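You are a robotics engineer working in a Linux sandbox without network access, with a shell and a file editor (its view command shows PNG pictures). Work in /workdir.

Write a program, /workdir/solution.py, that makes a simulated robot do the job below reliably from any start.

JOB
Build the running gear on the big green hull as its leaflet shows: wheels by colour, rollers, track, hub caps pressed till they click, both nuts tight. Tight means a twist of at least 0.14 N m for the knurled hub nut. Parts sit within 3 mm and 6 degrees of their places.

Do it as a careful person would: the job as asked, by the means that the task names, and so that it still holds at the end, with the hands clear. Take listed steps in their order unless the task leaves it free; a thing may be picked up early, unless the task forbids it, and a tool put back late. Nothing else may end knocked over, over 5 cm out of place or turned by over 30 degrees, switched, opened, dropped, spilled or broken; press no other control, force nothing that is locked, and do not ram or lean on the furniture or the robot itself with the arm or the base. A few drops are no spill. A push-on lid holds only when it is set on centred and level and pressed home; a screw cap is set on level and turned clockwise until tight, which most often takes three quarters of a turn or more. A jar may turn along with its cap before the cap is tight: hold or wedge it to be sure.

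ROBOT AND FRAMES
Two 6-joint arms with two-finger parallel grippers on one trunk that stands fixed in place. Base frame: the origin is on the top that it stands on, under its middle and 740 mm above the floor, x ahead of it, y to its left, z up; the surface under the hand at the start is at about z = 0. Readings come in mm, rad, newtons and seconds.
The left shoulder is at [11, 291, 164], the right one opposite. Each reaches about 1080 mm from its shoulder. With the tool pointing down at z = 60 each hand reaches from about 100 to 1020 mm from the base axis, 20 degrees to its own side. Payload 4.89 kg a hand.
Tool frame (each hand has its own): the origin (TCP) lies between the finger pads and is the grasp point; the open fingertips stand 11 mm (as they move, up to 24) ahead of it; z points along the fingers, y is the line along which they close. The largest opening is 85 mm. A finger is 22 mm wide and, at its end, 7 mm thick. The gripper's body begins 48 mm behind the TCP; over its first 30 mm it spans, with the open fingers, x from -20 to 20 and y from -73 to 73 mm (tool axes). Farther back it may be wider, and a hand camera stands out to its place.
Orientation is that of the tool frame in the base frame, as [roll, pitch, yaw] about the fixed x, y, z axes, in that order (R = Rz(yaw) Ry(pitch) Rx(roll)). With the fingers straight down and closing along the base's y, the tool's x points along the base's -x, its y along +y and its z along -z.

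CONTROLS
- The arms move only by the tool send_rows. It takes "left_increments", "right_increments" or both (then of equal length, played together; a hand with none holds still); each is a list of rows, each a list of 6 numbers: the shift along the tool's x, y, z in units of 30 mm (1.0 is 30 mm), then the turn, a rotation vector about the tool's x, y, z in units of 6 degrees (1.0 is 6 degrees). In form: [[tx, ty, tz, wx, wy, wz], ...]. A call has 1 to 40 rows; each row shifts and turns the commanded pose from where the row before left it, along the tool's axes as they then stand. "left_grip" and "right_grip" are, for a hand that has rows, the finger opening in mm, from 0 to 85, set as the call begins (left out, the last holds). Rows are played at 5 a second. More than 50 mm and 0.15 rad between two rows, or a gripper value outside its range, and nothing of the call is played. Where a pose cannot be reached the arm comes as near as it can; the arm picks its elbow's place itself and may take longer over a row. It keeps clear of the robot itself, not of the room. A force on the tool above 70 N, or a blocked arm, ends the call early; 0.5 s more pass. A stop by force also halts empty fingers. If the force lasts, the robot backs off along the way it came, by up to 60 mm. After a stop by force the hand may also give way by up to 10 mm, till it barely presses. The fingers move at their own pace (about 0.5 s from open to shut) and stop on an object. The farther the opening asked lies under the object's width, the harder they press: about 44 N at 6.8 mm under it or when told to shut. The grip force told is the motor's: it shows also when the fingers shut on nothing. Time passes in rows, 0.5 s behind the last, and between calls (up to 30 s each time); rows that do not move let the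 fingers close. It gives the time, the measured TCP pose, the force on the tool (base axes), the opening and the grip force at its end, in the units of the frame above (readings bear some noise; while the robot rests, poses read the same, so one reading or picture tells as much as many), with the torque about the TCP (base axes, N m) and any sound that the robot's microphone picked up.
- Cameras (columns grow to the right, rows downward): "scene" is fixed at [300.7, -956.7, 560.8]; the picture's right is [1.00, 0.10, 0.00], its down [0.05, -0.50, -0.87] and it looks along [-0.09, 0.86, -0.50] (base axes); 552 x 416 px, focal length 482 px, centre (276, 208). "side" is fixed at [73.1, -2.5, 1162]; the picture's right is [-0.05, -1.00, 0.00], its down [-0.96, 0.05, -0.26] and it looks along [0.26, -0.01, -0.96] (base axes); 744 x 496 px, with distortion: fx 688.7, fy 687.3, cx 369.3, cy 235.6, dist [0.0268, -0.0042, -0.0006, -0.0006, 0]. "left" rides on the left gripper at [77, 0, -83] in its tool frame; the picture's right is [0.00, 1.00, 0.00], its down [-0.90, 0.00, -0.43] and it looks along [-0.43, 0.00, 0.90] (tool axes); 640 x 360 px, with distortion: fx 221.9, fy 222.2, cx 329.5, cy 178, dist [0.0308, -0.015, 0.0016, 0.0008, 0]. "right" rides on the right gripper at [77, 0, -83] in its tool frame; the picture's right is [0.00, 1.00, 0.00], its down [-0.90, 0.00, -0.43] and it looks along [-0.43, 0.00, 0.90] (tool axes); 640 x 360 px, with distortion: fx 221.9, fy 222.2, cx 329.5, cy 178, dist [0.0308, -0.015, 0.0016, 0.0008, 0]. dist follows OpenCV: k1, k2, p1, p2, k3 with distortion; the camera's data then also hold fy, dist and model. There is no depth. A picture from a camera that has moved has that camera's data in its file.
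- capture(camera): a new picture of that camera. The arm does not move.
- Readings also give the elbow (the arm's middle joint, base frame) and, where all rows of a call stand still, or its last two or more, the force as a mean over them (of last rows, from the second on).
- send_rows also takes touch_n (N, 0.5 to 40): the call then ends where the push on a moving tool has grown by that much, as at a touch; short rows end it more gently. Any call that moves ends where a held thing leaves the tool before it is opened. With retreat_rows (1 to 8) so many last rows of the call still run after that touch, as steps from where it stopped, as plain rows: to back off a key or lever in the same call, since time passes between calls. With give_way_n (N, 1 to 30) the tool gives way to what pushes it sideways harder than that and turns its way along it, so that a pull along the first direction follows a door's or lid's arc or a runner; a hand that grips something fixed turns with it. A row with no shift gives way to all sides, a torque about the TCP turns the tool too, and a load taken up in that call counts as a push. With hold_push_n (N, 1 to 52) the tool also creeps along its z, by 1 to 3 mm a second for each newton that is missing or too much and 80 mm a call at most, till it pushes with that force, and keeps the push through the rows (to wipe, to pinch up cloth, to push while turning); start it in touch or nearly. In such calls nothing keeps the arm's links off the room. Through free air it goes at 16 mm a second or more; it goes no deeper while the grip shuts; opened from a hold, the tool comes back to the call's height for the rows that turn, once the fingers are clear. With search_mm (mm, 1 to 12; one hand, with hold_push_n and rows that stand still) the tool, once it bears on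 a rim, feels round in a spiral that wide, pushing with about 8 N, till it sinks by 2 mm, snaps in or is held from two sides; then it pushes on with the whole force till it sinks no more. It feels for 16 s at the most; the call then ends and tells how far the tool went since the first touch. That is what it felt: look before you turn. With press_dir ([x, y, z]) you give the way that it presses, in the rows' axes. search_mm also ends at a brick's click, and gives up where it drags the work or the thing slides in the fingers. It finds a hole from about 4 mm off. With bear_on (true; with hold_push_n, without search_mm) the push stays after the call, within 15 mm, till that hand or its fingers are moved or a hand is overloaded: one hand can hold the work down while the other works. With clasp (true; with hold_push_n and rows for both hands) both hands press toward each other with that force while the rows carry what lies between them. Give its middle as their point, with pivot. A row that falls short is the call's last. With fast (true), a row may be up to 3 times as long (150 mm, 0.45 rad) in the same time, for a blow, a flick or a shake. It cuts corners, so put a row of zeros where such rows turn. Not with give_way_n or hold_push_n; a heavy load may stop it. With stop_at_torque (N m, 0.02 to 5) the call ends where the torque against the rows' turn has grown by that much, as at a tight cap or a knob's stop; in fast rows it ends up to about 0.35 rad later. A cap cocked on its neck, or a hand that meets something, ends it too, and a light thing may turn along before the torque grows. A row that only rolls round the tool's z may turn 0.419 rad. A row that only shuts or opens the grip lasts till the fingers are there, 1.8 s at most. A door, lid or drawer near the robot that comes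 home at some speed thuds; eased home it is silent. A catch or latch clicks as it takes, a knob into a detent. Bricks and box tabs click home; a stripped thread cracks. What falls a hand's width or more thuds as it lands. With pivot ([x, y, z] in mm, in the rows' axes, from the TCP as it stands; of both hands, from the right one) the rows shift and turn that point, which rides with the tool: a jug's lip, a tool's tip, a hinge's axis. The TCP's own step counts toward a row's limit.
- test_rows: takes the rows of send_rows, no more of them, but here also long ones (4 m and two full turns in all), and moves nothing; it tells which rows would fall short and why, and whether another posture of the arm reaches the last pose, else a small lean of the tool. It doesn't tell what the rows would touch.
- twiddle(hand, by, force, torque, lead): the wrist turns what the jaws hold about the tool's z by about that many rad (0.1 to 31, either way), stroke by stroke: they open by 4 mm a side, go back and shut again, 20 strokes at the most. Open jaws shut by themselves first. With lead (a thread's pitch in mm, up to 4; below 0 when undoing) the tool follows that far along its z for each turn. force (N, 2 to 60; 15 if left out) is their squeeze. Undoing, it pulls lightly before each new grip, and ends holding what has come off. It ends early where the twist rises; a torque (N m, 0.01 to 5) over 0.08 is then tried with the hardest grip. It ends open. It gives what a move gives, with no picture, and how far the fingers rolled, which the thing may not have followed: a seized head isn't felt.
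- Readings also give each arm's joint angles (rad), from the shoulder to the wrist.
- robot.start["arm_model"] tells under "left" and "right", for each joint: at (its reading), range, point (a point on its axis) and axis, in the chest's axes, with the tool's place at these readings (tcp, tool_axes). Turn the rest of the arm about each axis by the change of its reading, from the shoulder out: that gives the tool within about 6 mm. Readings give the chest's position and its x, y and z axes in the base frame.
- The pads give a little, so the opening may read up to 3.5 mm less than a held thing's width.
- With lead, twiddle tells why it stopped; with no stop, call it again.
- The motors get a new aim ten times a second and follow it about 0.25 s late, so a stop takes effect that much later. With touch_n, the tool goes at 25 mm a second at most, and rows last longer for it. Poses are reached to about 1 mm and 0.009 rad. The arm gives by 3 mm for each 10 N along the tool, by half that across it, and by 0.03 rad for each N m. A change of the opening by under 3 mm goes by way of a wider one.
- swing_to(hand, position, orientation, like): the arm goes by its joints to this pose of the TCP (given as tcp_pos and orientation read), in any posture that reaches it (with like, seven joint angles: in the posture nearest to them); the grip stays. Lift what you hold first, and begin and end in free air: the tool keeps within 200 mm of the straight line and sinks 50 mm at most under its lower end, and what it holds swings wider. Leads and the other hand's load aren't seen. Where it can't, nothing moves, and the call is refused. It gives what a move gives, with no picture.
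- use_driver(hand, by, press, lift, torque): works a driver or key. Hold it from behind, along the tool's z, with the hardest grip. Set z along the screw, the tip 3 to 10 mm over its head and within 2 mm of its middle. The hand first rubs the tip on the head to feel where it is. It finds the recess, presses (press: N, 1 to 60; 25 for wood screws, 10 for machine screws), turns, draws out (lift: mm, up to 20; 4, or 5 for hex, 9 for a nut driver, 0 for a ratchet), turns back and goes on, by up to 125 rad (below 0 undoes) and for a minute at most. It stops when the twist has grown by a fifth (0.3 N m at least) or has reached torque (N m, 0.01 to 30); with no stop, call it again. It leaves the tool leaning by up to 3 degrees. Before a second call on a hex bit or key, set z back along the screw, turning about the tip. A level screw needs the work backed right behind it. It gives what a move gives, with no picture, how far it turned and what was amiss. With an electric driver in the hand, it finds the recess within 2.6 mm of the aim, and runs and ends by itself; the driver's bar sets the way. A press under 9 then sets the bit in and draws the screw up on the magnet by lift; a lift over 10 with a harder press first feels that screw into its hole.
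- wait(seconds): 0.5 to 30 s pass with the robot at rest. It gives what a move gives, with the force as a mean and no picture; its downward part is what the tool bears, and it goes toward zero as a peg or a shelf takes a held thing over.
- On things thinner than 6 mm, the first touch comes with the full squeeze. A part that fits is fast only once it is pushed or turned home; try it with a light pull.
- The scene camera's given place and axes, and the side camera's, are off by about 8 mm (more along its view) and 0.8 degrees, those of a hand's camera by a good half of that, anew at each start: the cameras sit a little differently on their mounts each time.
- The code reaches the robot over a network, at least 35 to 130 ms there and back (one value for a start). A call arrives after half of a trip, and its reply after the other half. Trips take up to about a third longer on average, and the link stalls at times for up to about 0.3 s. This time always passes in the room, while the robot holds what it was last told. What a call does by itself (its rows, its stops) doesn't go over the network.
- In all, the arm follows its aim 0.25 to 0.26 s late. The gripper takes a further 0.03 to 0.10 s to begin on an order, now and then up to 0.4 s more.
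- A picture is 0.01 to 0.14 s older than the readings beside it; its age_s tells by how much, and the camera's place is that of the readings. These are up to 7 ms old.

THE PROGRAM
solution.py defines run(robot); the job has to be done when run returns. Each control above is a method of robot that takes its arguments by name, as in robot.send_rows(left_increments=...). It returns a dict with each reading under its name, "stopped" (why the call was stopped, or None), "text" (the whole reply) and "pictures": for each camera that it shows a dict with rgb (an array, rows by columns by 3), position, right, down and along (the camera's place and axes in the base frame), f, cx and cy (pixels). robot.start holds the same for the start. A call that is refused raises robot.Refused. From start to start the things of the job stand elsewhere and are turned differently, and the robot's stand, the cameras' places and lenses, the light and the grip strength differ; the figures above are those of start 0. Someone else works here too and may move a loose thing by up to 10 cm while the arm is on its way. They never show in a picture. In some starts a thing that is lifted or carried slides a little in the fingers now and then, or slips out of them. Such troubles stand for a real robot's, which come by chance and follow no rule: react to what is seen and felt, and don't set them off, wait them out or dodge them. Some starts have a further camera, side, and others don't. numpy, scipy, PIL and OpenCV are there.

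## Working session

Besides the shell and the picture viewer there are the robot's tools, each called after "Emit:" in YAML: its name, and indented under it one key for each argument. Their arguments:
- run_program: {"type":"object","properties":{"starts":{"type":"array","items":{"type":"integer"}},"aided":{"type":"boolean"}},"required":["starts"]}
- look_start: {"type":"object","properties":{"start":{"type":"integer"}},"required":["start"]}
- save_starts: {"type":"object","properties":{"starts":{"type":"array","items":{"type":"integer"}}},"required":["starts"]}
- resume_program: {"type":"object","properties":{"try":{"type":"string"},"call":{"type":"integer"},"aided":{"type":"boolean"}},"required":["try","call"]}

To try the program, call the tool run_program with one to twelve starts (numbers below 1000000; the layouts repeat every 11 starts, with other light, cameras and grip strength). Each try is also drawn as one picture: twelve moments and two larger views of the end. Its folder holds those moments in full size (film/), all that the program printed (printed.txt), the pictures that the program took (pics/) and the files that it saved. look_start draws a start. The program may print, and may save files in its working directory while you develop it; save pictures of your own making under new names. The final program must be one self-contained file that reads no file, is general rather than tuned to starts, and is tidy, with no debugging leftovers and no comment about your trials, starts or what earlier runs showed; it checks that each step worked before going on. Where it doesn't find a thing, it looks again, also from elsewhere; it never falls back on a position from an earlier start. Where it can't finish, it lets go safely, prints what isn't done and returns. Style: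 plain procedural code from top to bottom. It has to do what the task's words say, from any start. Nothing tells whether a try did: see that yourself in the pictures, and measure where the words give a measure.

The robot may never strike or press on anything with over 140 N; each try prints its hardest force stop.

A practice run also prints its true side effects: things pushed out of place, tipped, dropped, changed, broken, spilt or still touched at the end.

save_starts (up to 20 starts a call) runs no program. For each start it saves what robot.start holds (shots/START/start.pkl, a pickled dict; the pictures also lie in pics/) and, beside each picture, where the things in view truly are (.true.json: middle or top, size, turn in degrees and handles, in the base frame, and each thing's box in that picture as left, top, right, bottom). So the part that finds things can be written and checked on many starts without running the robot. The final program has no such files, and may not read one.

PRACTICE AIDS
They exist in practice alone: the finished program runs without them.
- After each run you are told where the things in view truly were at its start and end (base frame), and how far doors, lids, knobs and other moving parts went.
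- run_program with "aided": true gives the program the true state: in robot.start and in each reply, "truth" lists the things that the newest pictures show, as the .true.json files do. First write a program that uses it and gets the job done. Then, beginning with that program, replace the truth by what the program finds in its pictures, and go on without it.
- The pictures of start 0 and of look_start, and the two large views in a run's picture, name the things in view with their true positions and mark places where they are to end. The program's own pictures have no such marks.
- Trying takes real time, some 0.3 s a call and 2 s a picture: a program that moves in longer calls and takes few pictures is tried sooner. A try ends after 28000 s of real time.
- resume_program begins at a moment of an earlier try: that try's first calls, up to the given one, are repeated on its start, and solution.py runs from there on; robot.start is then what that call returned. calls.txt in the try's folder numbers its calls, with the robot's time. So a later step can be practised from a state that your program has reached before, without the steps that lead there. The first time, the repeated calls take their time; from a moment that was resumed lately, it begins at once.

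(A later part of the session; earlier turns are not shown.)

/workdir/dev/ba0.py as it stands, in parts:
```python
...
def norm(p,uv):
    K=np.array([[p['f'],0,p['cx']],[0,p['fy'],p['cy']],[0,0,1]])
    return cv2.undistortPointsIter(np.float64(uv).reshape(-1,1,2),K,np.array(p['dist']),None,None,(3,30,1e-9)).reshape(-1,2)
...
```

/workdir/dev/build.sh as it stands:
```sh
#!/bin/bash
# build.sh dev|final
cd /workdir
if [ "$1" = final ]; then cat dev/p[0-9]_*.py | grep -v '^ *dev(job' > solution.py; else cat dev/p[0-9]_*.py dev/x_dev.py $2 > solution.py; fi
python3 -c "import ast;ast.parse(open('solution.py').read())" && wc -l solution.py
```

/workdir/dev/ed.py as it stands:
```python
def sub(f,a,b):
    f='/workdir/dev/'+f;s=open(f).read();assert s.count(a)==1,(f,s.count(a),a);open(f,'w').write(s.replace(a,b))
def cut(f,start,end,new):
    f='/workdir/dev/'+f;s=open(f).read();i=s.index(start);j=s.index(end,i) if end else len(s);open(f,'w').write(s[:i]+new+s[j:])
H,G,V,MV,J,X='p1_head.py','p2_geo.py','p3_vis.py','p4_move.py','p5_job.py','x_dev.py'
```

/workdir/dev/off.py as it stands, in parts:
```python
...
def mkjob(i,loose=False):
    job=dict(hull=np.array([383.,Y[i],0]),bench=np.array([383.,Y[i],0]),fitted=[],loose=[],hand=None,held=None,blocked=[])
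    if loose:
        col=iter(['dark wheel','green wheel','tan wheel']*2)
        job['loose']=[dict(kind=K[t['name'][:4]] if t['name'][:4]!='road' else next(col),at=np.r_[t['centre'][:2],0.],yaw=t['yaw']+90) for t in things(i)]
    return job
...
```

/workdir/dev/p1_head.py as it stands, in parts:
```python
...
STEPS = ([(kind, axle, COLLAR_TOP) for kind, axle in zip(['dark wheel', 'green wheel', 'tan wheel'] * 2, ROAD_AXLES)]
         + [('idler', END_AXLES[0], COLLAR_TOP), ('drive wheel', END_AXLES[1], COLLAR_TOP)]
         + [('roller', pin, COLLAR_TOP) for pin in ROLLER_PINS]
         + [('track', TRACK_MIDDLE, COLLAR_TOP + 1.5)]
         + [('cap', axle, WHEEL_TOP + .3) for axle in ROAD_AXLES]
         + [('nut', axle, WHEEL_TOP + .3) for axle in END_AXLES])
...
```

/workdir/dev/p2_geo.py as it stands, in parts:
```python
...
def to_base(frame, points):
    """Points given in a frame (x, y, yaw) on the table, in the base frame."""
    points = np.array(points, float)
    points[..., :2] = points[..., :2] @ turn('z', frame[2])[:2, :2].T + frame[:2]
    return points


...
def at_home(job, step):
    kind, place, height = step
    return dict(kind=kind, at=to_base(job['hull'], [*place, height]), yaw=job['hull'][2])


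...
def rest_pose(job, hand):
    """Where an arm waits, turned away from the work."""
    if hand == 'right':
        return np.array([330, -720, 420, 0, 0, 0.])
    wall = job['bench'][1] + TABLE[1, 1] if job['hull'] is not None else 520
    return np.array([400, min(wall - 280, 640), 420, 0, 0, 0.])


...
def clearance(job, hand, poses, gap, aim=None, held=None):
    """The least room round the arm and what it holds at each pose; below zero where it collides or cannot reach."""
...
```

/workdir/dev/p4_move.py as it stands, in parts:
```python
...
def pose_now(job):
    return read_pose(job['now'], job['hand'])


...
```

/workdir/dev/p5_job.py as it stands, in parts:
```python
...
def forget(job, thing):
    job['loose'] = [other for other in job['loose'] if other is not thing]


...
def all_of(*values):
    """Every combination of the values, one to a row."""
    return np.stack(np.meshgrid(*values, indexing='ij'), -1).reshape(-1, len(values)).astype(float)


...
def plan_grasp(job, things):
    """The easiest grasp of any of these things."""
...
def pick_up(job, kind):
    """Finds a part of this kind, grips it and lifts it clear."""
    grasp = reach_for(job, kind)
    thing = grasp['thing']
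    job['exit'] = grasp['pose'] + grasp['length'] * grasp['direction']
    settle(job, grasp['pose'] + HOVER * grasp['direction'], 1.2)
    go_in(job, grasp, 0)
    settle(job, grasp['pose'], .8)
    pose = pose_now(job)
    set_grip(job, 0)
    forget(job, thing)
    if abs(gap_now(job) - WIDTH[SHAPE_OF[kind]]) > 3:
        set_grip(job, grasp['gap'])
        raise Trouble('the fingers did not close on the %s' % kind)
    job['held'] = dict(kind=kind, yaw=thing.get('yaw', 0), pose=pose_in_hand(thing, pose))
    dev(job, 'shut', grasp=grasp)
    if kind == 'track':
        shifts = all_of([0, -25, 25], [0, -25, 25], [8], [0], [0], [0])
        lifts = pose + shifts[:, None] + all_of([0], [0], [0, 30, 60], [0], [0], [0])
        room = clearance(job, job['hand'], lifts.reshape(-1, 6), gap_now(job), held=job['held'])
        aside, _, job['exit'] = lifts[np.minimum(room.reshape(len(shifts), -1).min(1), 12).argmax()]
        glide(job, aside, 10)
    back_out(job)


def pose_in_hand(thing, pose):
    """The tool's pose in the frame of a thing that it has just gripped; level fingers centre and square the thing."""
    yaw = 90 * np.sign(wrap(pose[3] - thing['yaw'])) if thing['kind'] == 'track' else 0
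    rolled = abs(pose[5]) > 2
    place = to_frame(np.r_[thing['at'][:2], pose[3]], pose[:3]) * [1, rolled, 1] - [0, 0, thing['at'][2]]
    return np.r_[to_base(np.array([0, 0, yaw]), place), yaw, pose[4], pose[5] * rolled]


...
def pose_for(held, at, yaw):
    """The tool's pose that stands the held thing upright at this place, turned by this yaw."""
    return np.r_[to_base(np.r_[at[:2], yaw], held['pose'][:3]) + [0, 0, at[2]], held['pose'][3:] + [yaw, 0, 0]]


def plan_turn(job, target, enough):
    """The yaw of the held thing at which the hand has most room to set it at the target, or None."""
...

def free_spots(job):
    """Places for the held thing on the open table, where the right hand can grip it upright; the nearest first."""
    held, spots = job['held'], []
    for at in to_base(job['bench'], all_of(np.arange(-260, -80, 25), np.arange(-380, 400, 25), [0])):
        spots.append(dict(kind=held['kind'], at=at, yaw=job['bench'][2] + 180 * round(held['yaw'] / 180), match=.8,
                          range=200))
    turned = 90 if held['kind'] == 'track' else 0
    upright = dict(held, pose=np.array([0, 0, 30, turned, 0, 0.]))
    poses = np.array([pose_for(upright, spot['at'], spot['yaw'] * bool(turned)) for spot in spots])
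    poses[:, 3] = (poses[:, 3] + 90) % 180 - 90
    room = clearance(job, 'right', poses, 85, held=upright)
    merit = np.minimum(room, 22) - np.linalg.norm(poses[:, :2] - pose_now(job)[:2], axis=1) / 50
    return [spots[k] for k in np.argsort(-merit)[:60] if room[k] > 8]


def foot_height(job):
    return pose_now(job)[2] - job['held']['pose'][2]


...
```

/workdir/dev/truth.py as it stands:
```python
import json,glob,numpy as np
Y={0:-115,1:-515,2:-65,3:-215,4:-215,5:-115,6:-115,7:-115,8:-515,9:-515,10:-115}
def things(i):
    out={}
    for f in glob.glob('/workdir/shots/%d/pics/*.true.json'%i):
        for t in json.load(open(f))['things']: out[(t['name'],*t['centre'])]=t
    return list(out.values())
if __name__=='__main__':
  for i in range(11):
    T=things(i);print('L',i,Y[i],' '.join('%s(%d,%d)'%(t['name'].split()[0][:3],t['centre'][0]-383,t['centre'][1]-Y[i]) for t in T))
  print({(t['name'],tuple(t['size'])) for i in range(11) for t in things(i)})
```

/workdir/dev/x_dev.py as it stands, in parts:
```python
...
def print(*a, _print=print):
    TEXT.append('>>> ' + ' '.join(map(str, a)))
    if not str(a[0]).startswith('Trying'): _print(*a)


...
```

```bash
cd /workdir && python3 - <<'EOF'
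exec(open('/workdir/dev/ed.py').read())
cut(J,"def free_spots(","def foot_height(",'''def free_spots(job):
    """Places for the held thing on the open table, where the right hand can grip it easily; the nearest first."""
    held, yaw = job['held'], 0
    if held['kind'] == 'track':
        yaw = job['bench'][2] + 180 * round((pose_now(job)[3] - held['pose'][3]) / 180)
    else:
        held = dict(held, pose=np.array([0, 0, 30, 0, 0, 0.]))
    places = to_base(job['bench'], all_of(np.arange(-260, -80, 20), np.arange(-380, 400, 20), [0]))
    poses = np.array([pose_for(held, at, yaw) for at in places])
    room = clearance(job, 'right', poses, 85, held=held)
    merit = np.minimum(room, 22) - np.linalg.norm(poses[:, :2] - pose_now(job)[:2], axis=1) / 50
    return [dict(kind=held['kind'], at=places[k], yaw=yaw, match=.8, range=200)
            for k in np.argsort(-merit)[:60] if room[k] > 8]


''')
sub(J,"dict(kind=kind, yaw=thing.get('yaw', 0), pose=pose_in_hand(thing, pose))","dict(kind=kind, pose=pose_in_hand(thing, pose))")
EOF
dev/build.sh dev; python3 - <<'EOF'
exec(open('/workdir/dev/off.py').read())
for i in (1,3,8,9,10):
    job=mkjob(i,1);th=[t for t in job['loose'] if t['kind']=='track'][0];g=plan_grasp(job,[th])
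    job['hand']='right';job['held']=dict(kind='track',yaw=th['yaw'],pose=pose_in_hand(th,g['pose']))
    globals()['pose_now']=lambda job:g['pose'];globals()['gap_now']=lambda job:66;globals()['read_pose']=lambda r,h:rest_pose(job,h);job['now']=None
    forget(job,th);job['fitted']=STEPS[:11]
    y=plan_turn(job,at_home(job,STEPS[11]),1);sp=free_spots(job)
    print(i,g['choice'][:4],round(g['room'],1),job['held']['pose'],y,len(sp),sp[0]['at'],plan_turn(job,sp[0],6))
EOF
```

```text
1542 solution.py
1 [-91.  30.   0.   0.] 13.2 [  0.    -1.75  25.65 -90.    30.     0.  ] 0.0 21 [ 243. -515.    0.] 0.0
3 [84. 10.  0.  0.] 13.3 [ -0.     0.46  24.14 -90.    10.     0.  ] 0.0 16 [ 183. -155.    0.] 180.0
8 [-91.  20.   0.   0.] 13.2 [ -0.     1.02  25.2  -90.    20.     0.  ] 0.0 26 [ 203. -615.    0.] 0.0
9 [ 86. -20.   0.   0.] 12.7 [  0.     1.02  25.2   90.   -20.     0.  ] 0.0 4 [ 243. -495.    0.] 0.0
10 [82.  0.  0.  0.] 13.2 [ 0.   0.  22.5 90.   0.   0. ] 0.0 36 [ 183. -175.    0.] 0.0
```

Emit:
run_program:
  starts: [11,12,13,14,15,16,17,18,19,20,21]

```text
start 11: the program ran to its end; ended at 844 s after 559 calls; force stops 0; side effects: none; picture: runs/012_start11/film.png
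truly, at the start (base frame, mm): road wheel middle [337.0, 326.0, 10.0], turned -165.0 degrees; road wheel middle [140.0, 126.0, 10.0], turned -51.0 degrees; road wheel middle [432.0, 238.0, 10.0], turned 128.0 degrees; road wheel middle [507.0, 42.0, 10.0], turned 69.0 degrees; road wheel middle [318.0, 162.0, 10.0], turned -13.0 degrees; road wheel middle [165.0, 268.0, 10.0], turned 171.0 degrees; idler wheel middle [445.0, 160.0, 10.0], turned 135.0 degrees; toothed drive wheel middle [591.0, 237.0, 10.0], turned -69.0 degrees; return roller middle [480.0, -253.0, 10.0], turned -127.0 degrees; return roller middle [448.0, -438.0, 10.0], turned 99.0 degrees; return roller middle [433.0, -383.0, 10.0], turned 131.0 degrees; moulded track middle [226.0, -117.0, 9.0], turned -78.0 degrees; hub cap middle [182.0, -340.0, 6.0], turned -177.0 degrees; hub cap middle [231.0, -378.0, 6.0], turned -57.0 degrees; hub cap middle [270.0, -403.0, 6.0], turned -145.0 degrees; hub cap middle [312.0, -361.0, 6.0], turned -91.0 degrees
truly, at the end (base frame, mm): road wheel middle [383.0, 12.0, 162.0], turned -144.0 degrees; road wheel middle [383.0, -192.0, 162.0], turned -101.0 degrees; road wheel middle [383.0, -90.0, 162.0], turned 78.0 degrees; road wheel middle [383.0, -141.0, 162.0], turned 162.0 degrees; road wheel middle [383.0, -39.0, 162.0], turned 37.0 degrees; road wheel middle [383.0, -244.0, 162.0], turned -157.0 degrees; idler wheel middle [404.0, 58.0, 162.0], turned 155.0 degrees; toothed drive wheel middle [405.0, -289.0, 162.0], turned -119.0 degrees; return roller middle [413.0, -218.0, 162.0], turned -133.0 degrees; return roller middle [414.0, -14.0, 162.0], turned 99.0 degrees; return roller middle [413.0, -116.0, 162.0], turned 151.0 degrees; moulded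 track middle [393.0, -115.0, 163.0], turned -90.0 degrees; hub cap middle [383.0, -244.0, 178.0], turned -178.0 degrees; hub cap middle [383.0, -90.0, 178.0], turned -37.0 degrees; hub cap middle [383.0, -141.0, 178.0], turned -125.0 degrees; hub cap middle [383.0, -39.0, 178.0], turned -71.0 degrees
, home) and tighten_nut(job, target)
                                    ~~~~~~~~~~~^^^^^^^^^^^^^
  File "solution.py", line 1367, in tighten_nut
    settle(job, np.r_[target['at'][:2], height, (NUT_YAW - 90) * MIRROR[job['hand']], 0, 0], .6)
    ~~~~~~^^^^^^^^^^^^^^^^^^^^^^^^^^^^^^^^^^^^^^^^^^^^^^^^^^^^^^^^^^^^^^^^^^^^^^^^^^^^^^^^^^^^^^
  File "solution.py", line 825, in settle
    play(job, rows_along(np.array([pose_now(job), goal])) + STILL * 2)
    ~~~~^^^^^^^^^^^^^^^^^^^^^^^^^^^^^^^^^^^^^^^^^^^^^^^^^^^^^^^^^^^^^^
  File "solution.py", line 806, in play
    if act(job, 'send_rows', **{job['hand'] + '_increments': rows[first:first + 40]}, **options)['stopped']:
       ~~~^^^^^^^^^^^^^^^^^^^^^^^^^^^^^^^^^^^^^^^^^^^^^^^^^^^^^^^^^^^^^^^^^^^^^^^^^^^^^^^^^^^^^^
  File "solution.py", line 1517, in act
    return _act(job, control, **k)
  File "solution.py", line 760, in act
    job['now'] = getattr(job['robot'], control)(**arguments)
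                 ~~~~~~~~~~~~~~~~~~~~~~~~~~~~~~^^^^^^^^^^^^^
  File "solution.py", line 1500, in call
    t = time.time(); r = getattr(self.robot, name)(**k); JOB['n'] += 1; JOB['real'][name] = JOB['real'].get(name, 0) + round(time.time() - t, 1)
                         ~~~~~~~~~~~~~~~~~~~~~~~~~^^^^^
    return self._answer()
           ~~~~~~~~~~~~^^
Refused: row 1 steps farther than a row can; nothing moved

start 12: the program ran to its end; ended at 735 s after 516 calls; force stops 0; side effects: none; picture: runs/012_start12/film.png
truly, at the start (base frame, mm): road wheel middle [174.0, -258.0, 10.0], turned -92.0 degrees; road wheel middle [149.0, -183.0, 10.0], turned 165.0 degrees; road wheel middle [290.0, -205.0, 10.0], turned -90.0 degrees; road wheel middle [417.0, -253.0, 10.0], turned -98.0 degrees; road wheel middle [353.0, -265.0, 10.0], turned -92.0 degrees; road wheel middle [151.0, -93.0, 10.0], turned 59.0 degrees; idler wheel middle [547.0, -252.0, 10.0], turned 2.0 degrees; toothed drive wheel middle [423.0, -100.0, 10.0], turned -159.0 degrees; return roller middle [304.0, -746.0, 10.0], turned -95.0 degrees; return roller middle [405.0, -804.0, 10.0], turned -21.0 degrees; return roller middle [362.0, -763.0, 10.0], turned -28.0 degrees; moulded track middle [240.0, -513.0, 9.0], turned -91.0 degrees; hub cap middle [155.0, -633.0, 6.0], turned -171.0 degrees; hub cap middle [96.0, -771.0, 6.0], turned -124.0 degrees; hub cap middle [151.0, -726.0, 6.0], turned 95.0 degrees; hub cap middle [279.0, -810.0, 6.0], turned 69.0 degrees
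truly, at the end (base frame, mm): road wheel middle [383.0, -540.0, 162.0], turned -92.0 degrees; road wheel middle [383.0, -591.0, 162.0], turned 115.0 degrees; road wheel middle [383.0, -489.0, 162.0], turned -72.0 degrees; road wheel middle [383.0, -386.0, 162.0], turned -107.0 degrees; road wheel middle [383.0, -437.0, 162.0], turned -102.0 degrees; road wheel middle [383.0, -642.0, 162.0], turned 109.0 degrees; idler wheel middle [405.0, -341.0, 162.0], turned -18.0 degrees; toothed drive wheel middle [405.0, -688.0, 162.0], turned -179.0 degrees; return roller middle [414.0, -616.0, 162.0], turned -95.0 degrees; return roller middle [413.0, -412.0, 162.0], turned -23.0 degrees; return roller middle [413.0, -514.0, 162.0], turned 42.0 degrees; moulded track middle [263.0, -515.0, 9.0], turned -90.0 degrees; hub cap middle [383.0, -642.0, 178.0], turned -151.0 degrees; hub cap middle [383.0, -489.0, 178.0], turned -100.0 degrees; hub cap middle [383.0, -437.0, 178.0], turned 117.0 degrees; hub cap middle [383.0, -591.0, 178.0], turned 88.0 degrees
SKIP track
, home) and tighten_nut(job, target)
                                    ~~~~~~~~~~~^^^^^^^^^^^^^
  File "solution.py", line 1367, in tighten_nut
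    settle(job, np.r_[target['at'][:2], height, (NUT_YAW - 90) * MIRROR[job['hand']], 0, 0], .6)
    ~~~~~~^^^^^^^^^^^^^^^^^^^^^^^^^^^^^^^^^^^^^^^^^^^^^^^^^^^^^^^^^^^^^^^^^^^^^^^^^^^^^^^^^^^^^^
  File "solution.py", line 825, in settle
    play(job, rows_along(np.array([pose_now(job), goal])) + STILL * 2)
    ~~~~^^^^^^^^^^^^^^^^^^^^^^^^^^^^^^^^^^^^^^^^^^^^^^^^^^^^^^^^^^^^^^
  File "solution.py", line 806, in play
    if act(job, 'send_rows', **{job['hand'] + '_increments': rows[first:first + 40]}, **options)['stopped']:
       ~~~^^^^^^^^^^^^^^^^^^^^^^^^^^^^^^^^^^^^^^^^^^^^^^^^^^^^^^^^^^^^^^^^^^^^^^^^^^^^^^^^^^^^^^
  File "solution.py", line 1517, in act
    return _act(job, control, **k)
  File "solution.py", line 760, in act
    job['now'] = getattr(job['robot'], control)(**arguments)
                 ~~~~~~~~~~~~~~~~~~~~~~~~~~~~~~^^^^^^^^^^^^^
  File "solution.py", line 1500, in call
    t = time.time(); r = getattr(self.robot, name)(**k); JOB['n'] += 1; JOB['real'][name] = JOB['real'].get(name, 0) + round(time.time() - t, 1)
                         ~~~~~~~~~~~~~~~~~~~~~~~~~^^^^^
    return self._answer()
           ~~~~~~~~~~~~^^
Refused: row 1 steps farther than a row can; nothing moved

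start 13: the program ran to its end; ended at 877 s after 571 calls; force stops 0; side effects: none; picture: runs/012_start13/film.png
truly, at the start (base frame, mm): road wheel middle [337.0, 353.0, 10.0], turned -117.0 degrees; road wheel middle [270.0, 194.0, 10.0], turned -112.0 degrees; road wheel middle [456.0, 357.0, 10.0], turned 38.0 degrees; road wheel middle [432.0, 208.0, 10.0], turned 54.0 degrees; road wheel middle [349.0, 215.0, 10.0], turned -85.0 degrees; road wheel middle [170.0, 207.0, 10.0], turned -77.0 degrees; idler wheel middle [621.0, 209.0, 10.0], turned 142.0 degrees; toothed drive wheel middle [612.0, 280.0, 10.0], turned -71.0 degrees; return roller middle [303.0, -274.0, 10.0], turned -170.0 degrees; return roller middle [495.0, -262.0, 10.0], turned 109.0 degrees; return roller middle [447.0, -414.0, 10.0], turned -164.0 degrees; moulded track middle [207.0, -57.0, 9.0], turned 67.0 degrees; hub cap middle [233.0, -282.0, 6.0], turned 139.0 degrees; hub cap middle [286.0, -365.0, 6.0], turned 23.0 degrees; hub cap middle [191.0, -411.0, 6.0], turned 162.0 degrees; hub cap middle [440.0, -373.0, 6.0], turned -65.0 degrees
truly, at the end (base frame, mm): road wheel middle [382.0, 63.0, 162.0], turned -57.0 degrees; road wheel middle [382.0, -142.0, 162.0], turned -36.0 degrees; road wheel middle [382.0, -39.0, 162.0], turned -13.0 degrees; road wheel middle [382.0, -91.0, 162.0], turned 104.0 degrees; road wheel middle [382.0, 11.0, 162.0], turned -36.0 degrees; road wheel middle [382.0, -193.0, 162.0], turned -6.0 degrees; idler wheel middle [404.0, 108.0, 162.0], turned 71.0 degrees; toothed drive wheel middle [405.0, -238.0, 162.0], turned -91.0 degrees; return roller middle [413.0, 37.0, 162.0], turned -170.0 degrees; return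 roller middle [414.0, -167.0, 162.0], turned -168.0 degrees; return roller middle [414.0, -65.0, 162.0], turned -125.0 degrees; moulded track middle [394.0, -64.0, 163.0], turned -90.0 degrees; hub cap middle [383.0, -91.0, 178.0], turned 160.0 degrees; hub cap middle [383.0, -142.0, 178.0], turned 43.0 degrees; hub cap middle [383.0, -193.0, 178.0], turned 172.0 degrees; hub cap middle [383.0, 63.0, 178.0], turned -66.0 degrees
, home) and tighten_nut(job, target)
                                    ~~~~~~~~~~~^^^^^^^^^^^^^
  File "solution.py", line 1367, in tighten_nut
    settle(job, np.r_[target['at'][:2], height, (NUT_YAW - 90) * MIRROR[job['hand']], 0, 0], .6)
    ~~~~~~^^^^^^^^^^^^^^^^^^^^^^^^^^^^^^^^^^^^^^^^^^^^^^^^^^^^^^^^^^^^^^^^^^^^^^^^^^^^^^^^^^^^^^
  File "solution.py", line 825, in settle
    play(job, rows_along(np.array([pose_now(job), goal])) + STILL * 2)
    ~~~~^^^^^^^^^^^^^^^^^^^^^^^^^^^^^^^^^^^^^^^^^^^^^^^^^^^^^^^^^^^^^^
  File "solution.py", line 806, in play
    if act(job, 'send_rows', **{job['hand'] + '_increments': rows[first:first + 40]}, **options)['stopped']:
       ~~~^^^^^^^^^^^^^^^^^^^^^^^^^^^^^^^^^^^^^^^^^^^^^^^^^^^^^^^^^^^^^^^^^^^^^^^^^^^^^^^^^^^^^^
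  File "solution.py", line 1517, in act
    return _act(job, control, **k)
  File "solution.py", line 760, in act
    job['now'] = getattr(job['robot'], control)(**arguments)
                 ~~~~~~~~~~~~~~~~~~~~~~~~~~~~~~^^^^^^^^^^^^^
  File "solution.py", line 1500, in call
    t = time.time(); r = getattr(self.robot, name)(**k); JOB['n'] += 1; JOB['real'][name] = JOB['real'].get(name, 0) + round(time.time() - t, 1)
                         ~~~~~~~~~~~~~~~~~~~~~~~~~^^^^^
    return self._answer()
           ~~~~~~~~~~~~^^
Refused: row 1 steps farther than a row can; nothing moved

start 14: the program ran to its end; ended at 695 s after 510 calls; force stops 0; side effects: none; picture: runs/012_start14/film.png
truly, at the start (base frame, mm): road wheel middle [484.0, 120.0, 10.0], turned 138.0 degrees; road wheel middle [284.0, -18.0, 10.0], turned 129.0 degrees; road wheel middle [380.0, 125.0, 10.0], turned -103.0 degrees; road wheel middle [428.0, 48.0, 10.0], turned -12.0 degrees; road wheel middle [264.0, 84.0, 10.0], turned -108.0 degrees; road wheel middle [186.0, 133.0, 10.0], turned -162.0 degrees; idler wheel middle [562.0, 77.0, 10.0], turned -130.0 degrees; toothed drive wheel middle [488.0, 202.0, 10.0], turned -131.0 degrees; return roller middle [437.0, -462.0, 10.0], turned -74.0 degrees; return roller middle [385.0, -467.0, 10.0], turned -72.0 degrees; return roller middle [501.0, -597.0, 10.0], turned 71.0 degrees; moulded track middle [175.0, -201.0, 9.0], turned 84.0 degrees; hub cap middle [279.0, -450.0, 6.0], turned 27.0 degrees; hub cap middle [222.0, -431.0, 6.0], turned -14.0 degrees; hub cap middle [370.0, -548.0, 6.0], turned -149.0 degrees; hub cap middle [254.0, -314.0, 6.0], turned 72.0 degrees
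truly, at the end (base frame, mm): road wheel middle [383.0, -87.0, 162.0], turned 158.0 degrees; road wheel middle [383.0, -138.0, 162.0], turned 130.0 degrees; road wheel middle [383.0, -190.0, 162.0], turned -72.0 degrees; road wheel middle [383.0, -241.0, 162.0], turned 19.0 degrees; road wheel middle [383.0, -292.0, 162.0], turned -158.0 degrees; road wheel middle [383.0, -343.0, 162.0], turned -112.0 degrees; idler wheel middle [404.0, -42.0, 162.0], turned -80.0 degrees; toothed drive wheel middle [405.0, -388.0, 162.0], turned -150.0 degrees; return roller middle [414.0, -215.0, 162.0], turned -134.0 degrees; return roller middle [414.0, -317.0, 162.0], turned -113.0 degrees; return roller middle [414.0, -113.0, 162.0], turned 70.0 degrees; moulded track middle [394.0, -214.0, 163.0], turned -90.0 degrees; hub cap middle [383.0, -292.0, 178.0], turned 47.0 degrees; hub cap middle [383.0, -241.0, 178.0], turned 6.0 degrees; hub cap middle [383.0, -138.0, 178.0], turned -128.0 degrees; hub cap middle [383.0, -343.0, 178.0], turned 92.0 degrees
, home) and tighten_nut(job, target)
                                    ~~~~~~~~~~~^^^^^^^^^^^^^
  File "solution.py", line 1367, in tighten_nut
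    settle(job, np.r_[target['at'][:2], height, (NUT_YAW - 90) * MIRROR[job['hand']], 0, 0], .6)
    ~~~~~~^^^^^^^^^^^^^^^^^^^^^^^^^^^^^^^^^^^^^^^^^^^^^^^^^^^^^^^^^^^^^^^^^^^^^^^^^^^^^^^^^^^^^^
  File "solution.py", line 825, in settle
    play(job, rows_along(np.array([pose_now(job), goal])) + STILL * 2)
    ~~~~^^^^^^^^^^^^^^^^^^^^^^^^^^^^^^^^^^^^^^^^^^^^^^^^^^^^^^^^^^^^^^
  File "solution.py", line 806, in play
    if act(job, 'send_rows', **{job['hand'] + '_increments': rows[first:first + 40]}, **options)['stopped']:
       ~~~^^^^^^^^^^^^^^^^^^^^^^^^^^^^^^^^^^^^^^^^^^^^^^^^^^^^^^^^^^^^^^^^^^^^^^^^^^^^^^^^^^^^^^
  File "solution.py", line 1517, in act
    return _act(job, control, **k)
  File "solution.py", line 760, in act
    job['now'] = getattr(job['robot'], control)(**arguments)
                 ~~~~~~~~~~~~~~~~~~~~~~~~~~~~~~^^^^^^^^^^^^^
  File "solution.py", line 1500, in call
    t = time.time(); r = getattr(self.robot, name)(**k); JOB['n'] += 1; JOB['real'][name] = JOB['real'].get(name, 0) + round(time.time() - t, 1)
                         ~~~~~~~~~~~~~~~~~~~~~~~~~^^^^^
    return self._answer()
           ~~~~~~~~~~~~^^
Refused: row 1 steps farther than a row can; nothing moved

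start 15: the program ran to its end; ended at 855 s after 572 calls; force stops 0; side effects: none; picture: runs/012_start15/film.png
truly, at the start (base frame, mm): road wheel middle [334.0, 166.0, 10.0], turned -85.0 degrees; road wheel middle [242.0, 67.0, 10.0], turned -119.0 degrees; road wheel middle [472.0, 131.0, 10.0], turned 86.0 degrees; road wheel middle [431.0, 56.0, 10.0], turned 9.0 degrees; road wheel middle [334.0, 47.0, 10.0], turned 140.0 degrees; road wheel middle [171.0, 117.0, 10.0], turned -90.0 degrees; idler wheel middle [636.0, 89.0, 10.0], turned -11.0 degrees; toothed drive wheel middle [575.0, 177.0, 10.0], turned 29.0 degrees; return roller middle [516.0, -379.0, 10.0], turned -88.0 degrees; return roller middle [390.0, -538.0, 10.0], turned -84.0 degrees; return roller middle [385.0, -491.0, 10.0], turned 8.0 degrees; moulded track middle [262.0, -200.0, 9.0], turned -98.0 degrees; hub cap middle [310.0, -501.0, 6.0], turned -112.0 degrees; hub cap middle [165.0, -390.0, 6.0], turned 151.0 degrees; hub cap middle [120.0, -534.0, 6.0], turned 63.0 degrees; hub cap middle [277.0, -458.0, 6.0], turned -124.0 degrees
truly, at the end (base frame, mm): road wheel middle [382.0, -86.0, 162.0], turned -65.0 degrees; road wheel middle [383.0, -291.0, 162.0], turned -169.0 degrees; road wheel middle [383.0, -189.0, 162.0], turned 45.0 degrees; road wheel middle [383.0, -240.0, 162.0], turned 59.0 degrees; road wheel middle [383.0, -138.0, 162.0], turned -170.0 degrees; road wheel middle [383.0, -342.0, 162.0], turned -40.0 degrees; idler wheel middle [404.0, -41.0, 162.0], turned -12.0 degrees; toothed drive wheel middle [405.0, -388.0, 162.0], turned 19.0 degrees; return roller middle [414.0, -316.0, 162.0], turned -152.0 degrees; return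 roller middle [413.0, -113.0, 162.0], turned -54.0 degrees; return roller middle [414.0, -214.0, 162.0], turned 8.0 degrees; moulded track middle [394.0, -213.0, 163.0], turned -90.0 degrees; hub cap middle [382.0, -86.0, 178.0], turned -102.0 degrees; hub cap middle [383.0, -342.0, 178.0], turned 176.0 degrees; hub cap middle [383.0, -291.0, 178.0], turned 113.0 degrees; hub cap middle [383.0, -240.0, 178.0], turned -103.0 degrees
, home) and tighten_nut(job, target)
                                    ~~~~~~~~~~~^^^^^^^^^^^^^
  File "solution.py", line 1367, in tighten_nut
    settle(job, np.r_[target['at'][:2], height, (NUT_YAW - 90) * MIRROR[job['hand']], 0, 0], .6)
    ~~~~~~^^^^^^^^^^^^^^^^^^^^^^^^^^^^^^^^^^^^^^^^^^^^^^^^^^^^^^^^^^^^^^^^^^^^^^^^^^^^^^^^^^^^^^
  File "solution.py", line 825, in settle
    play(job, rows_along(np.array([pose_now(job), goal])) + STILL * 2)
    ~~~~^^^^^^^^^^^^^^^^^^^^^^^^^^^^^^^^^^^^^^^^^^^^^^^^^^^^^^^^^^^^^^
  File "solution.py", line 806, in play
    if act(job, 'send_rows', **{job['hand'] + '_increments': rows[first:first + 40]}, **options)['stopped']:
       ~~~^^^^^^^^^^^^^^^^^^^^^^^^^^^^^^^^^^^^^^^^^^^^^^^^^^^^^^^^^^^^^^^^^^^^^^^^^^^^^^^^^^^^^^
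  File "solution.py", line 1517, in act
    return _act(job, control, **k)
  File "solution.py", line 760, in act
    job['now'] = getattr(job['robot'], control)(**arguments)
                 ~~~~~~~~~~~~~~~~~~~~~~~~~~~~~~^^^^^^^^^^^^^
  File "solution.py", line 1500, in call
    t = time.time(); r = getattr(self.robot, name)(**k); JOB['n'] += 1; JOB['real'][name] = JOB['real'].get(name, 0) + round(time.time() - t, 1)
                         ~~~~~~~~~~~~~~~~~~~~~~~~~^^^^^
    return self._answer()
           ~~~~~~~~~~~~^^
Refused: row 1 steps farther than a row can; nothing moved

start 16: the program ran to its end; ended at 759 s after 524 calls; force stops 0; side effects: none; picture: runs/012_start16/film.png
truly, at the start (base frame, mm): road wheel middle [317.0, 239.0, 10.0], turned 42.0 degrees; road wheel middle [194.0, 151.0, 10.0], turned -58.0 degrees; road wheel middle [455.0, 290.0, 10.0], turned -102.0 degrees; road wheel middle [500.0, 142.0, 10.0], turned 178.0 degrees; road wheel middle [447.0, 204.0, 10.0], turned -104.0 degrees; road wheel middle [272.0, 159.0, 10.0], turned 66.0 degrees; idler wheel middle [648.0, 159.0, 10.0], turned 34.0 degrees; toothed drive wheel middle [545.0, 269.0, 10.0], turned 180.0 degrees; return roller middle [454.0, -383.0, 10.0], turned -157.0 degrees; return roller middle [503.0, -317.0, 10.0], turned -57.0 degrees; return roller middle [466.0, -434.0, 10.0], turned 31.0 degrees; moulded track middle [207.0, -88.0, 9.0], turned -110.0 degrees; hub cap middle [270.0, -343.0, 6.0], turned -155.0 degrees; hub cap middle [406.0, -444.0, 6.0], turned -128.0 degrees; hub cap middle [188.0, -376.0, 6.0], turned 62.0 degrees; hub cap middle [311.0, -352.0, 6.0], turned 60.0 degrees
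truly, at the end (base frame, mm): road wheel middle [383.0, 13.0, 162.0], turned 143.0 degrees; road wheel middle [383.0, -192.0, 162.0], turned -96.0 degrees; road wheel middle [383.0, -90.0, 162.0], turned -152.0 degrees; road wheel middle [383.0, -141.0, 162.0], turned 138.0 degrees; road wheel middle [383.0, -38.0, 162.0], turned -53.0 degrees; road wheel middle [383.0, -243.0, 162.0], turned 116.0 degrees; idler wheel middle [405.0, 58.0, 162.0], turned -48.0 degrees; toothed drive wheel middle [404.0, -288.0, 162.0], turned -167.0 degrees; return roller middle [413.0, -115.0, 162.0], turned -157.0 degrees; return roller middle [413.0, -217.0, 162.0], turned 11.0 degrees; return roller middle [414.0, -13.0, 162.0], turned 60.0 degrees; moulded track middle [394.0, -115.0, 163.0], turned -90.0 degrees; hub cap middle [383.0, -192.0, 178.0], turned -135.0 degrees; hub cap middle [382.0, 13.0, 178.0], turned -128.0 degrees; hub cap middle [382.0, -243.0, 178.0], turned 64.0 degrees; hub cap middle [382.0, -90.0, 178.0], turned 80.0 degrees
, home) and tighten_nut(job, target)
                                    ~~~~~~~~~~~^^^^^^^^^^^^^
  File "solution.py", line 1367, in tighten_nut
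    settle(job, np.r_[target['at'][:2], height, (NUT_YAW - 90) * MIRROR[job['hand']], 0, 0], .6)
    ~~~~~~^^^^^^^^^^^^^^^^^^^^^^^^^^^^^^^^^^^^^^^^^^^^^^^^^^^^^^^^^^^^^^^^^^^^^^^^^^^^^^^^^^^^^^
  File "solution.py", line 825, in settle
    play(job, rows_along(np.array([pose_now(job), goal])) + STILL * 2)
    ~~~~^^^^^^^^^^^^^^^^^^^^^^^^^^^^^^^^^^^^^^^^^^^^^^^^^^^^^^^^^^^^^^
  File "solution.py", line 806, in play
    if act(job, 'send_rows', **{job['hand'] + '_increments': rows[first:first + 40]}, **options)['stopped']:
       ~~~^^^^^^^^^^^^^^^^^^^^^^^^^^^^^^^^^^^^^^^^^^^^^^^^^^^^^^^^^^^^^^^^^^^^^^^^^^^^^^^^^^^^^^
  File "solution.py", line 1517, in act
    return _act(job, control, **k)
  File "solution.py", line 760, in act
    job['now'] = getattr(job['robot'], control)(**arguments)
                 ~~~~~~~~~~~~~~~~~~~~~~~~~~~~~~^^^^^^^^^^^^^
  File "solution.py", line 1500, in call
    t = time.time(); r = getattr(self.robot, name)(**k); JOB['n'] += 1; JOB['real'][name] = JOB['real'].get(name, 0) + round(time.time() - t, 1)
                         ~~~~~~~~~~~~~~~~~~~~~~~~~^^^^^
    return self._answer()
           ~~~~~~~~~~~~^^
Refused: row 1 steps farther than a row can; nothing moved

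start 17: the program ran to its end; ended at 787 s after 541 calls; force stops 0; side effects: none; picture: runs/012_start17/film.png
truly, at the start (base frame, mm): road wheel middle [333.0, 226.0, 10.0], turned -97.0 degrees; road wheel middle [110.0, 72.0, 10.0], turned -10.0 degrees; road wheel middle [341.0, 329.0, 10.0], turned -83.0 degrees; road wheel middle [456.0, 179.0, 10.0], turned -7.0 degrees; road wheel middle [290.0, 159.0, 10.0], turned -81.0 degrees; road wheel middle [221.0, 218.0, 10.0], turned -112.0 degrees; idler wheel middle [594.0, 165.0, 10.0], turned -93.0 degrees; toothed drive wheel middle [451.0, 278.0, 10.0], turned 96.0 degrees; return roller middle [496.0, -319.0, 10.0], turned 0.0 degrees; return roller middle [442.0, -369.0, 10.0], turned -86.0 degrees; return roller middle [453.0, -478.0, 10.0], turned -36.0 degrees; moulded track middle [273.0, -90.0, 9.0], turned -90.0 degrees; hub cap middle [170.0, -256.0, 6.0], turned -2.0 degrees; hub cap middle [264.0, -332.0, 6.0], turned -174.0 degrees; hub cap middle [248.0, -397.0, 6.0], turned -172.0 degrees; hub cap middle [226.0, -313.0, 6.0], turned 41.0 degrees
truly, at the end (base frame, mm): road wheel middle [383.0, 13.0, 162.0], turned -78.0 degrees; road wheel middle [383.0, -191.0, 162.0], turned -70.0 degrees; road wheel middle [383.0, -89.0, 162.0], turned 37.0 degrees; road wheel middle [383.0, -140.0, 162.0], turned 41.0 degrees; road wheel middle [383.0, -38.0, 162.0], turned -31.0 degrees; road wheel middle [383.0, -242.0, 162.0], turned -63.0 degrees; idler wheel middle [405.0, 59.0, 162.0], turned -38.0 degrees; toothed drive wheel middle [405.0, -287.0, 162.0], turned 77.0 degrees; return roller middle [414.0, -216.0, 162.0], turned -70.0 degrees; return roller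 middle [414.0, -114.0, 162.0], turned -156.0 degrees; return roller middle [413.0, -13.0, 162.0], turned -36.0 degrees; moulded track middle [394.0, -115.0, 163.0], turned -90.0 degrees; hub cap middle [383.0, -191.0, 178.0], turned -32.0 degrees; hub cap middle [383.0, -140.0, 178.0], turned -153.0 degrees; hub cap middle [383.0, -242.0, 178.0], turned -152.0 degrees; hub cap middle [383.0, -89.0, 178.0], turned 41.0 degrees
, home) and tighten_nut(job, target)
                                    ~~~~~~~~~~~^^^^^^^^^^^^^
  File "solution.py", line 1367, in tighten_nut
    settle(job, np.r_[target['at'][:2], height, (NUT_YAW - 90) * MIRROR[job['hand']], 0, 0], .6)
    ~~~~~~^^^^^^^^^^^^^^^^^^^^^^^^^^^^^^^^^^^^^^^^^^^^^^^^^^^^^^^^^^^^^^^^^^^^^^^^^^^^^^^^^^^^^^
  File "solution.py", line 825, in settle
    play(job, rows_along(np.array([pose_now(job), goal])) + STILL * 2)
    ~~~~^^^^^^^^^^^^^^^^^^^^^^^^^^^^^^^^^^^^^^^^^^^^^^^^^^^^^^^^^^^^^^
  File "solution.py", line 806, in play
    if act(job, 'send_rows', **{job['hand'] + '_increments': rows[first:first + 40]}, **options)['stopped']:
       ~~~^^^^^^^^^^^^^^^^^^^^^^^^^^^^^^^^^^^^^^^^^^^^^^^^^^^^^^^^^^^^^^^^^^^^^^^^^^^^^^^^^^^^^^
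  File "solution.py", line 1517, in act
    return _act(job, control, **k)
  File "solution.py", line 760, in act
    job['now'] = getattr(job['robot'], control)(**arguments)
                 ~~~~~~~~~~~~~~~~~~~~~~~~~~~~~~^^^^^^^^^^^^^
  File "solution.py", line 1500, in call
    t = time.time(); r = getattr(self.robot, name)(**k); JOB['n'] += 1; JOB['real'][name] = JOB['real'].get(name, 0) + round(time.time() - t, 1)
                         ~~~~~~~~~~~~~~~~~~~~~~~~~^^^^^
    return self._answer()
           ~~~~~~~~~~~~^^
Refused: row 1 steps farther than a row can; nothing moved

start 18: the program ran to its end; ended at 1019 s after 691 calls; force stops 0; side effects: hub cap is still touched; picture: runs/012_start18/film.png
truly, at the start (base frame, mm): road wheel middle [356.0, 316.0, 10.0], turned -175.0 degrees; road wheel middle [216.0, 155.0, 10.0], turned -74.0 degrees; road wheel middle [405.0, 230.0, 10.0], turned -87.0 degrees; road wheel middle [514.0, 49.0, 10.0], turned -175.0 degrees; road wheel middle [325.0, 177.0, 10.0], turned 105.0 degrees; road wheel middle [127.0, 210.0, 10.0], turned -127.0 degrees; idler wheel middle [490.0, 163.0, 10.0], turned -66.0 degrees; toothed drive wheel middle [589.0, 198.0, 10.0], turned -69.0 degrees; return roller middle [392.0, -356.0, 10.0], turned 33.0 degrees; return roller middle [378.0, -442.0, 10.0], turned -131.0 degrees; return roller middle [480.0, -424.0, 10.0], turned -62.0 degrees; moulded track middle [280.0, -114.0, 9.0], turned -92.0 degrees; hub cap middle [206.0, -292.0, 6.0], turned -64.0 degrees; hub cap middle [250.0, -437.0, 6.0], turned -126.0 degrees; hub cap middle [177.0, -434.0, 6.0], turned -167.0 degrees; hub cap middle [261.0, -369.0, 6.0], turned 63.0 degrees
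truly, at the end (base frame, mm): road wheel middle [383.0, 12.0, 162.0], turned 175.0 degrees; road wheel middle [382.0, -193.0, 162.0], turned -84.0 degrees; road wheel middle [382.0, -90.0, 162.0], turned -137.0 degrees; road wheel middle [382.0, -141.0, 162.0], turned -30.0 degrees; road wheel middle [383.0, -39.0, 162.0], turned 154.0 degrees; road wheel middle [382.0, -244.0, 162.0], turned -39.0 degrees; idler wheel middle [404.0, 58.0, 162.0], turned -46.0 degrees; toothed drive wheel middle [589.0, 198.0, 10.0], turned -69.0 degrees; return roller middle [413.0, -218.0, 162.0], turned -57.0 degrees; return roller middle [413.0, -14.0, 162.0], turned -131.0 degrees; return roller middle [413.0, -115.0, 162.0], turned -71.0 degrees; moulded track middle [393.0, -115.0, 162.0], turned -90.0 degrees; hub cap middle [382.0, -141.0, 178.0], turned -83.0 degrees; hub cap middle [382.0, -192.0, 178.0], turned -96.0 degrees; hub cap middle [216.0, -410.0, 26.0], turned 172.0 degrees; hub cap middle [382.0, -90.0, 178.0], turned 83.0 degrees
SKIP drive wheel
SKIP cap
Stopped: there is no room to put the cap down.
ecent call last):
  File "solution.py", line 1528, in do_step
    _do(job, step)
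    ~~~^^^^^^^^^^^
  File "solution.py", line 1447, in do_step
    dev(job, 'trouble')
    ~~~^^^^^^^^^^^^^^^^
  File "solution.py", line 1491, in dev
    if tag == 'trouble' and JOB['bad'] - JOB['bad0'] > 2: raise KeyboardInterrupt
                                                          ^^^^^^^^^^^^^^^^^^^^^^^
KeyboardInterrupt

During handling of the above exception, another exception occurred:

Traceback (most recent call last):
  File "solution.py", line 1458, in run
    do_step(job, step)
    ~~~~~~~^^^^^^^^^^^
  File "solution.py", line 1530, in do_step
    print('SKIP', step[0]); recover(job)
                            ~~~~~~~^^^^^
  File "solution.py", line 1424, in recover
    put_down(job)
    ~~~~~~~~^^^^^
  File "solution.py", line 1288, in put_down
    raise Trouble('there is no room to put the %s down' % held['kind'])
<run_path>.Trouble: there is no room to put the cap down

During handling of the above exception, another exception occurred:

Traceback (most recent call last):
  File "solution.py", line 1536, in run
    _run(Spy(robot))
    ~~~~^^^^^^^^^^^^
  File "solution.py", line 1461, in run
    recover(job)
    ~~~~~~~^^^^^
  File "solution.py", line 1424, in recover
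    put_down(job)
    ~~~~~~~~^^^^^
  File "solution.py", line 1288, in put_down
    raise Trouble('there is no room to put the %s down' % held['kind'])
<run_path>.Trouble: there is no room to put the cap down

start 19: the program ran to its end; ended at 753 s after 561 calls; force stops 0; side effects: none; picture: runs/012_start19/film.png
truly, at the start (base frame, mm): road wheel middle [343.0, -170.0, 10.0], turned -99.0 degrees; road wheel middle [190.0, -289.0, 10.0], turned -76.0 degrees; road wheel middle [417.0, -146.0, 10.0], turned -115.0 degrees; road wheel middle [434.0, -225.0, 10.0], turned -102.0 degrees; road wheel middle [300.0, -233.0, 10.0], turned -87.0 degrees; road wheel middle [225.0, -163.0, 10.0], turned 20.0 degrees; idler wheel middle [561.0, -201.0, 10.0], turned -78.0 degrees; toothed drive wheel middle [485.0, -73.0, 10.0], turned 65.0 degrees; return roller middle [467.0, -809.0, 10.0], turned -56.0 degrees; return roller middle [284.0, -774.0, 10.0], turned 167.0 degrees; return roller middle [491.0, -874.0, 10.0], turned 27.0 degrees; moulded track middle [273.0, -477.0, 9.0], turned -91.0 degrees; hub cap middle [125.0, -779.0, 6.0], turned 50.0 degrees; hub cap middle [194.0, -847.0, 6.0], turned 156.0 degrees; hub cap middle [265.0, -857.0, 6.0], turned -122.0 degrees; hub cap middle [283.0, -736.0, 6.0], turned 140.0 degrees
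truly, at the end (base frame, mm): road wheel middle [384.0, -388.0, 162.0], turned -80.0 degrees; road wheel middle [383.0, -592.0, 162.0], turned -156.0 degrees; road wheel middle [382.0, -643.0, 162.0], turned -65.0 degrees; road wheel middle [383.0, -541.0, 162.0], turned -52.0 degrees; road wheel middle [383.0, -439.0, 162.0], turned -57.0 degrees; road wheel middle [383.0, -490.0, 162.0], turned 89.0 degrees; idler wheel middle [406.0, -342.0, 162.0], turned -58.0 degrees; toothed drive wheel middle [404.0, -689.0, 162.0], turned 85.0 degrees; return roller middle [414.0, -516.0, 162.0], turned -57.0 degrees; return roller middle [414.0, -414.0, 162.0], turned -134.0 degrees; return roller middle [414.0, -617.0, 162.0], turned 32.0 degrees; moulded track middle [264.0, -496.0, 9.0], turned -90.0 degrees; hub cap middle [383.0, -592.0, 178.0], turned 73.0 degrees; hub cap middle [383.0, -541.0, 178.0], turned 175.0 degrees; hub cap middle [382.0, -644.0, 178.0], turned -102.0 degrees; hub cap middle [384.0, -388.0, 178.0], turned 160.0 degrees
SKIP track
, home) and tighten_nut(job, target)
                                    ~~~~~~~~~~~^^^^^^^^^^^^^
  File "solution.py", line 1367, in tighten_nut
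    settle(job, np.r_[target['at'][:2], height, (NUT_YAW - 90) * MIRROR[job['hand']], 0, 0], .6)
    ~~~~~~^^^^^^^^^^^^^^^^^^^^^^^^^^^^^^^^^^^^^^^^^^^^^^^^^^^^^^^^^^^^^^^^^^^^^^^^^^^^^^^^^^^^^^
  File "solution.py", line 825, in settle
    play(job, rows_along(np.array([pose_now(job), goal])) + STILL * 2)
    ~~~~^^^^^^^^^^^^^^^^^^^^^^^^^^^^^^^^^^^^^^^^^^^^^^^^^^^^^^^^^^^^^^
  File "solution.py", line 806, in play
    if act(job, 'send_rows', **{job['hand'] + '_increments': rows[first:first + 40]}, **options)['stopped']:
       ~~~^^^^^^^^^^^^^^^^^^^^^^^^^^^^^^^^^^^^^^^^^^^^^^^^^^^^^^^^^^^^^^^^^^^^^^^^^^^^^^^^^^^^^^
  File "solution.py", line 1517, in act
    return _act(job, control, **k)
  File "solution.py", line 760, in act
    job['now'] = getattr(job['robot'], control)(**arguments)
                 ~~~~~~~~~~~~~~~~~~~~~~~~~~~~~~^^^^^^^^^^^^^
  File "solution.py", line 1500, in call
    t = time.time(); r = getattr(self.robot, name)(**k); JOB['n'] += 1; JOB['real'][name] = JOB['real'].get(name, 0) + round(time.time() - t, 1)
                         ~~~~~~~~~~~~~~~~~~~~~~~~~^^^^^
    return self._answer()
           ~~~~~~~~~~~~^^
Refused: row 1 steps farther than a row can; nothing moved

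start 20: the program ran to its end; ended at 1032 s after 681 calls; force stops 0; side effects: none; picture: runs/012_start20/film.png
truly, at the start (base frame, mm): road wheel middle [336.0, -140.0, 10.0], turned 16.0 degrees; road wheel middle [268.0, -224.0, 10.0], turned -109.0 degrees; road wheel middle [470.0, -93.0, 10.0], turned 40.0 degrees; road wheel middle [504.0, -232.0, 10.0], turned -105.0 degrees; road wheel middle [353.0, -252.0, 10.0], turned -1.0 degrees; road wheel middle [128.0, -181.0, 10.0], turned 34.0 degrees; idler wheel middle [678.0, -252.0, 10.0], turned -51.0 degrees; toothed drive wheel middle [573.0, -177.0, 10.0], turned -75.0 degrees; return roller middle [295.0, -741.0, 10.0], turned 135.0 degrees; return roller middle [395.0, -790.0, 10.0], turned -100.0 degrees; return roller middle [448.0, -864.0, 10.0], turned 138.0 degrees; moulded track middle [231.0, -496.0, 9.0], turned -94.0 degrees; hub cap middle [148.0, -715.0, 6.0], turned 65.0 degrees; hub cap middle [238.0, -813.0, 6.0], turned -54.0 degrees; hub cap middle [104.0, -843.0, 6.0], turned 95.0 degrees; hub cap middle [314.0, -624.0, 6.0], turned 41.0 degrees
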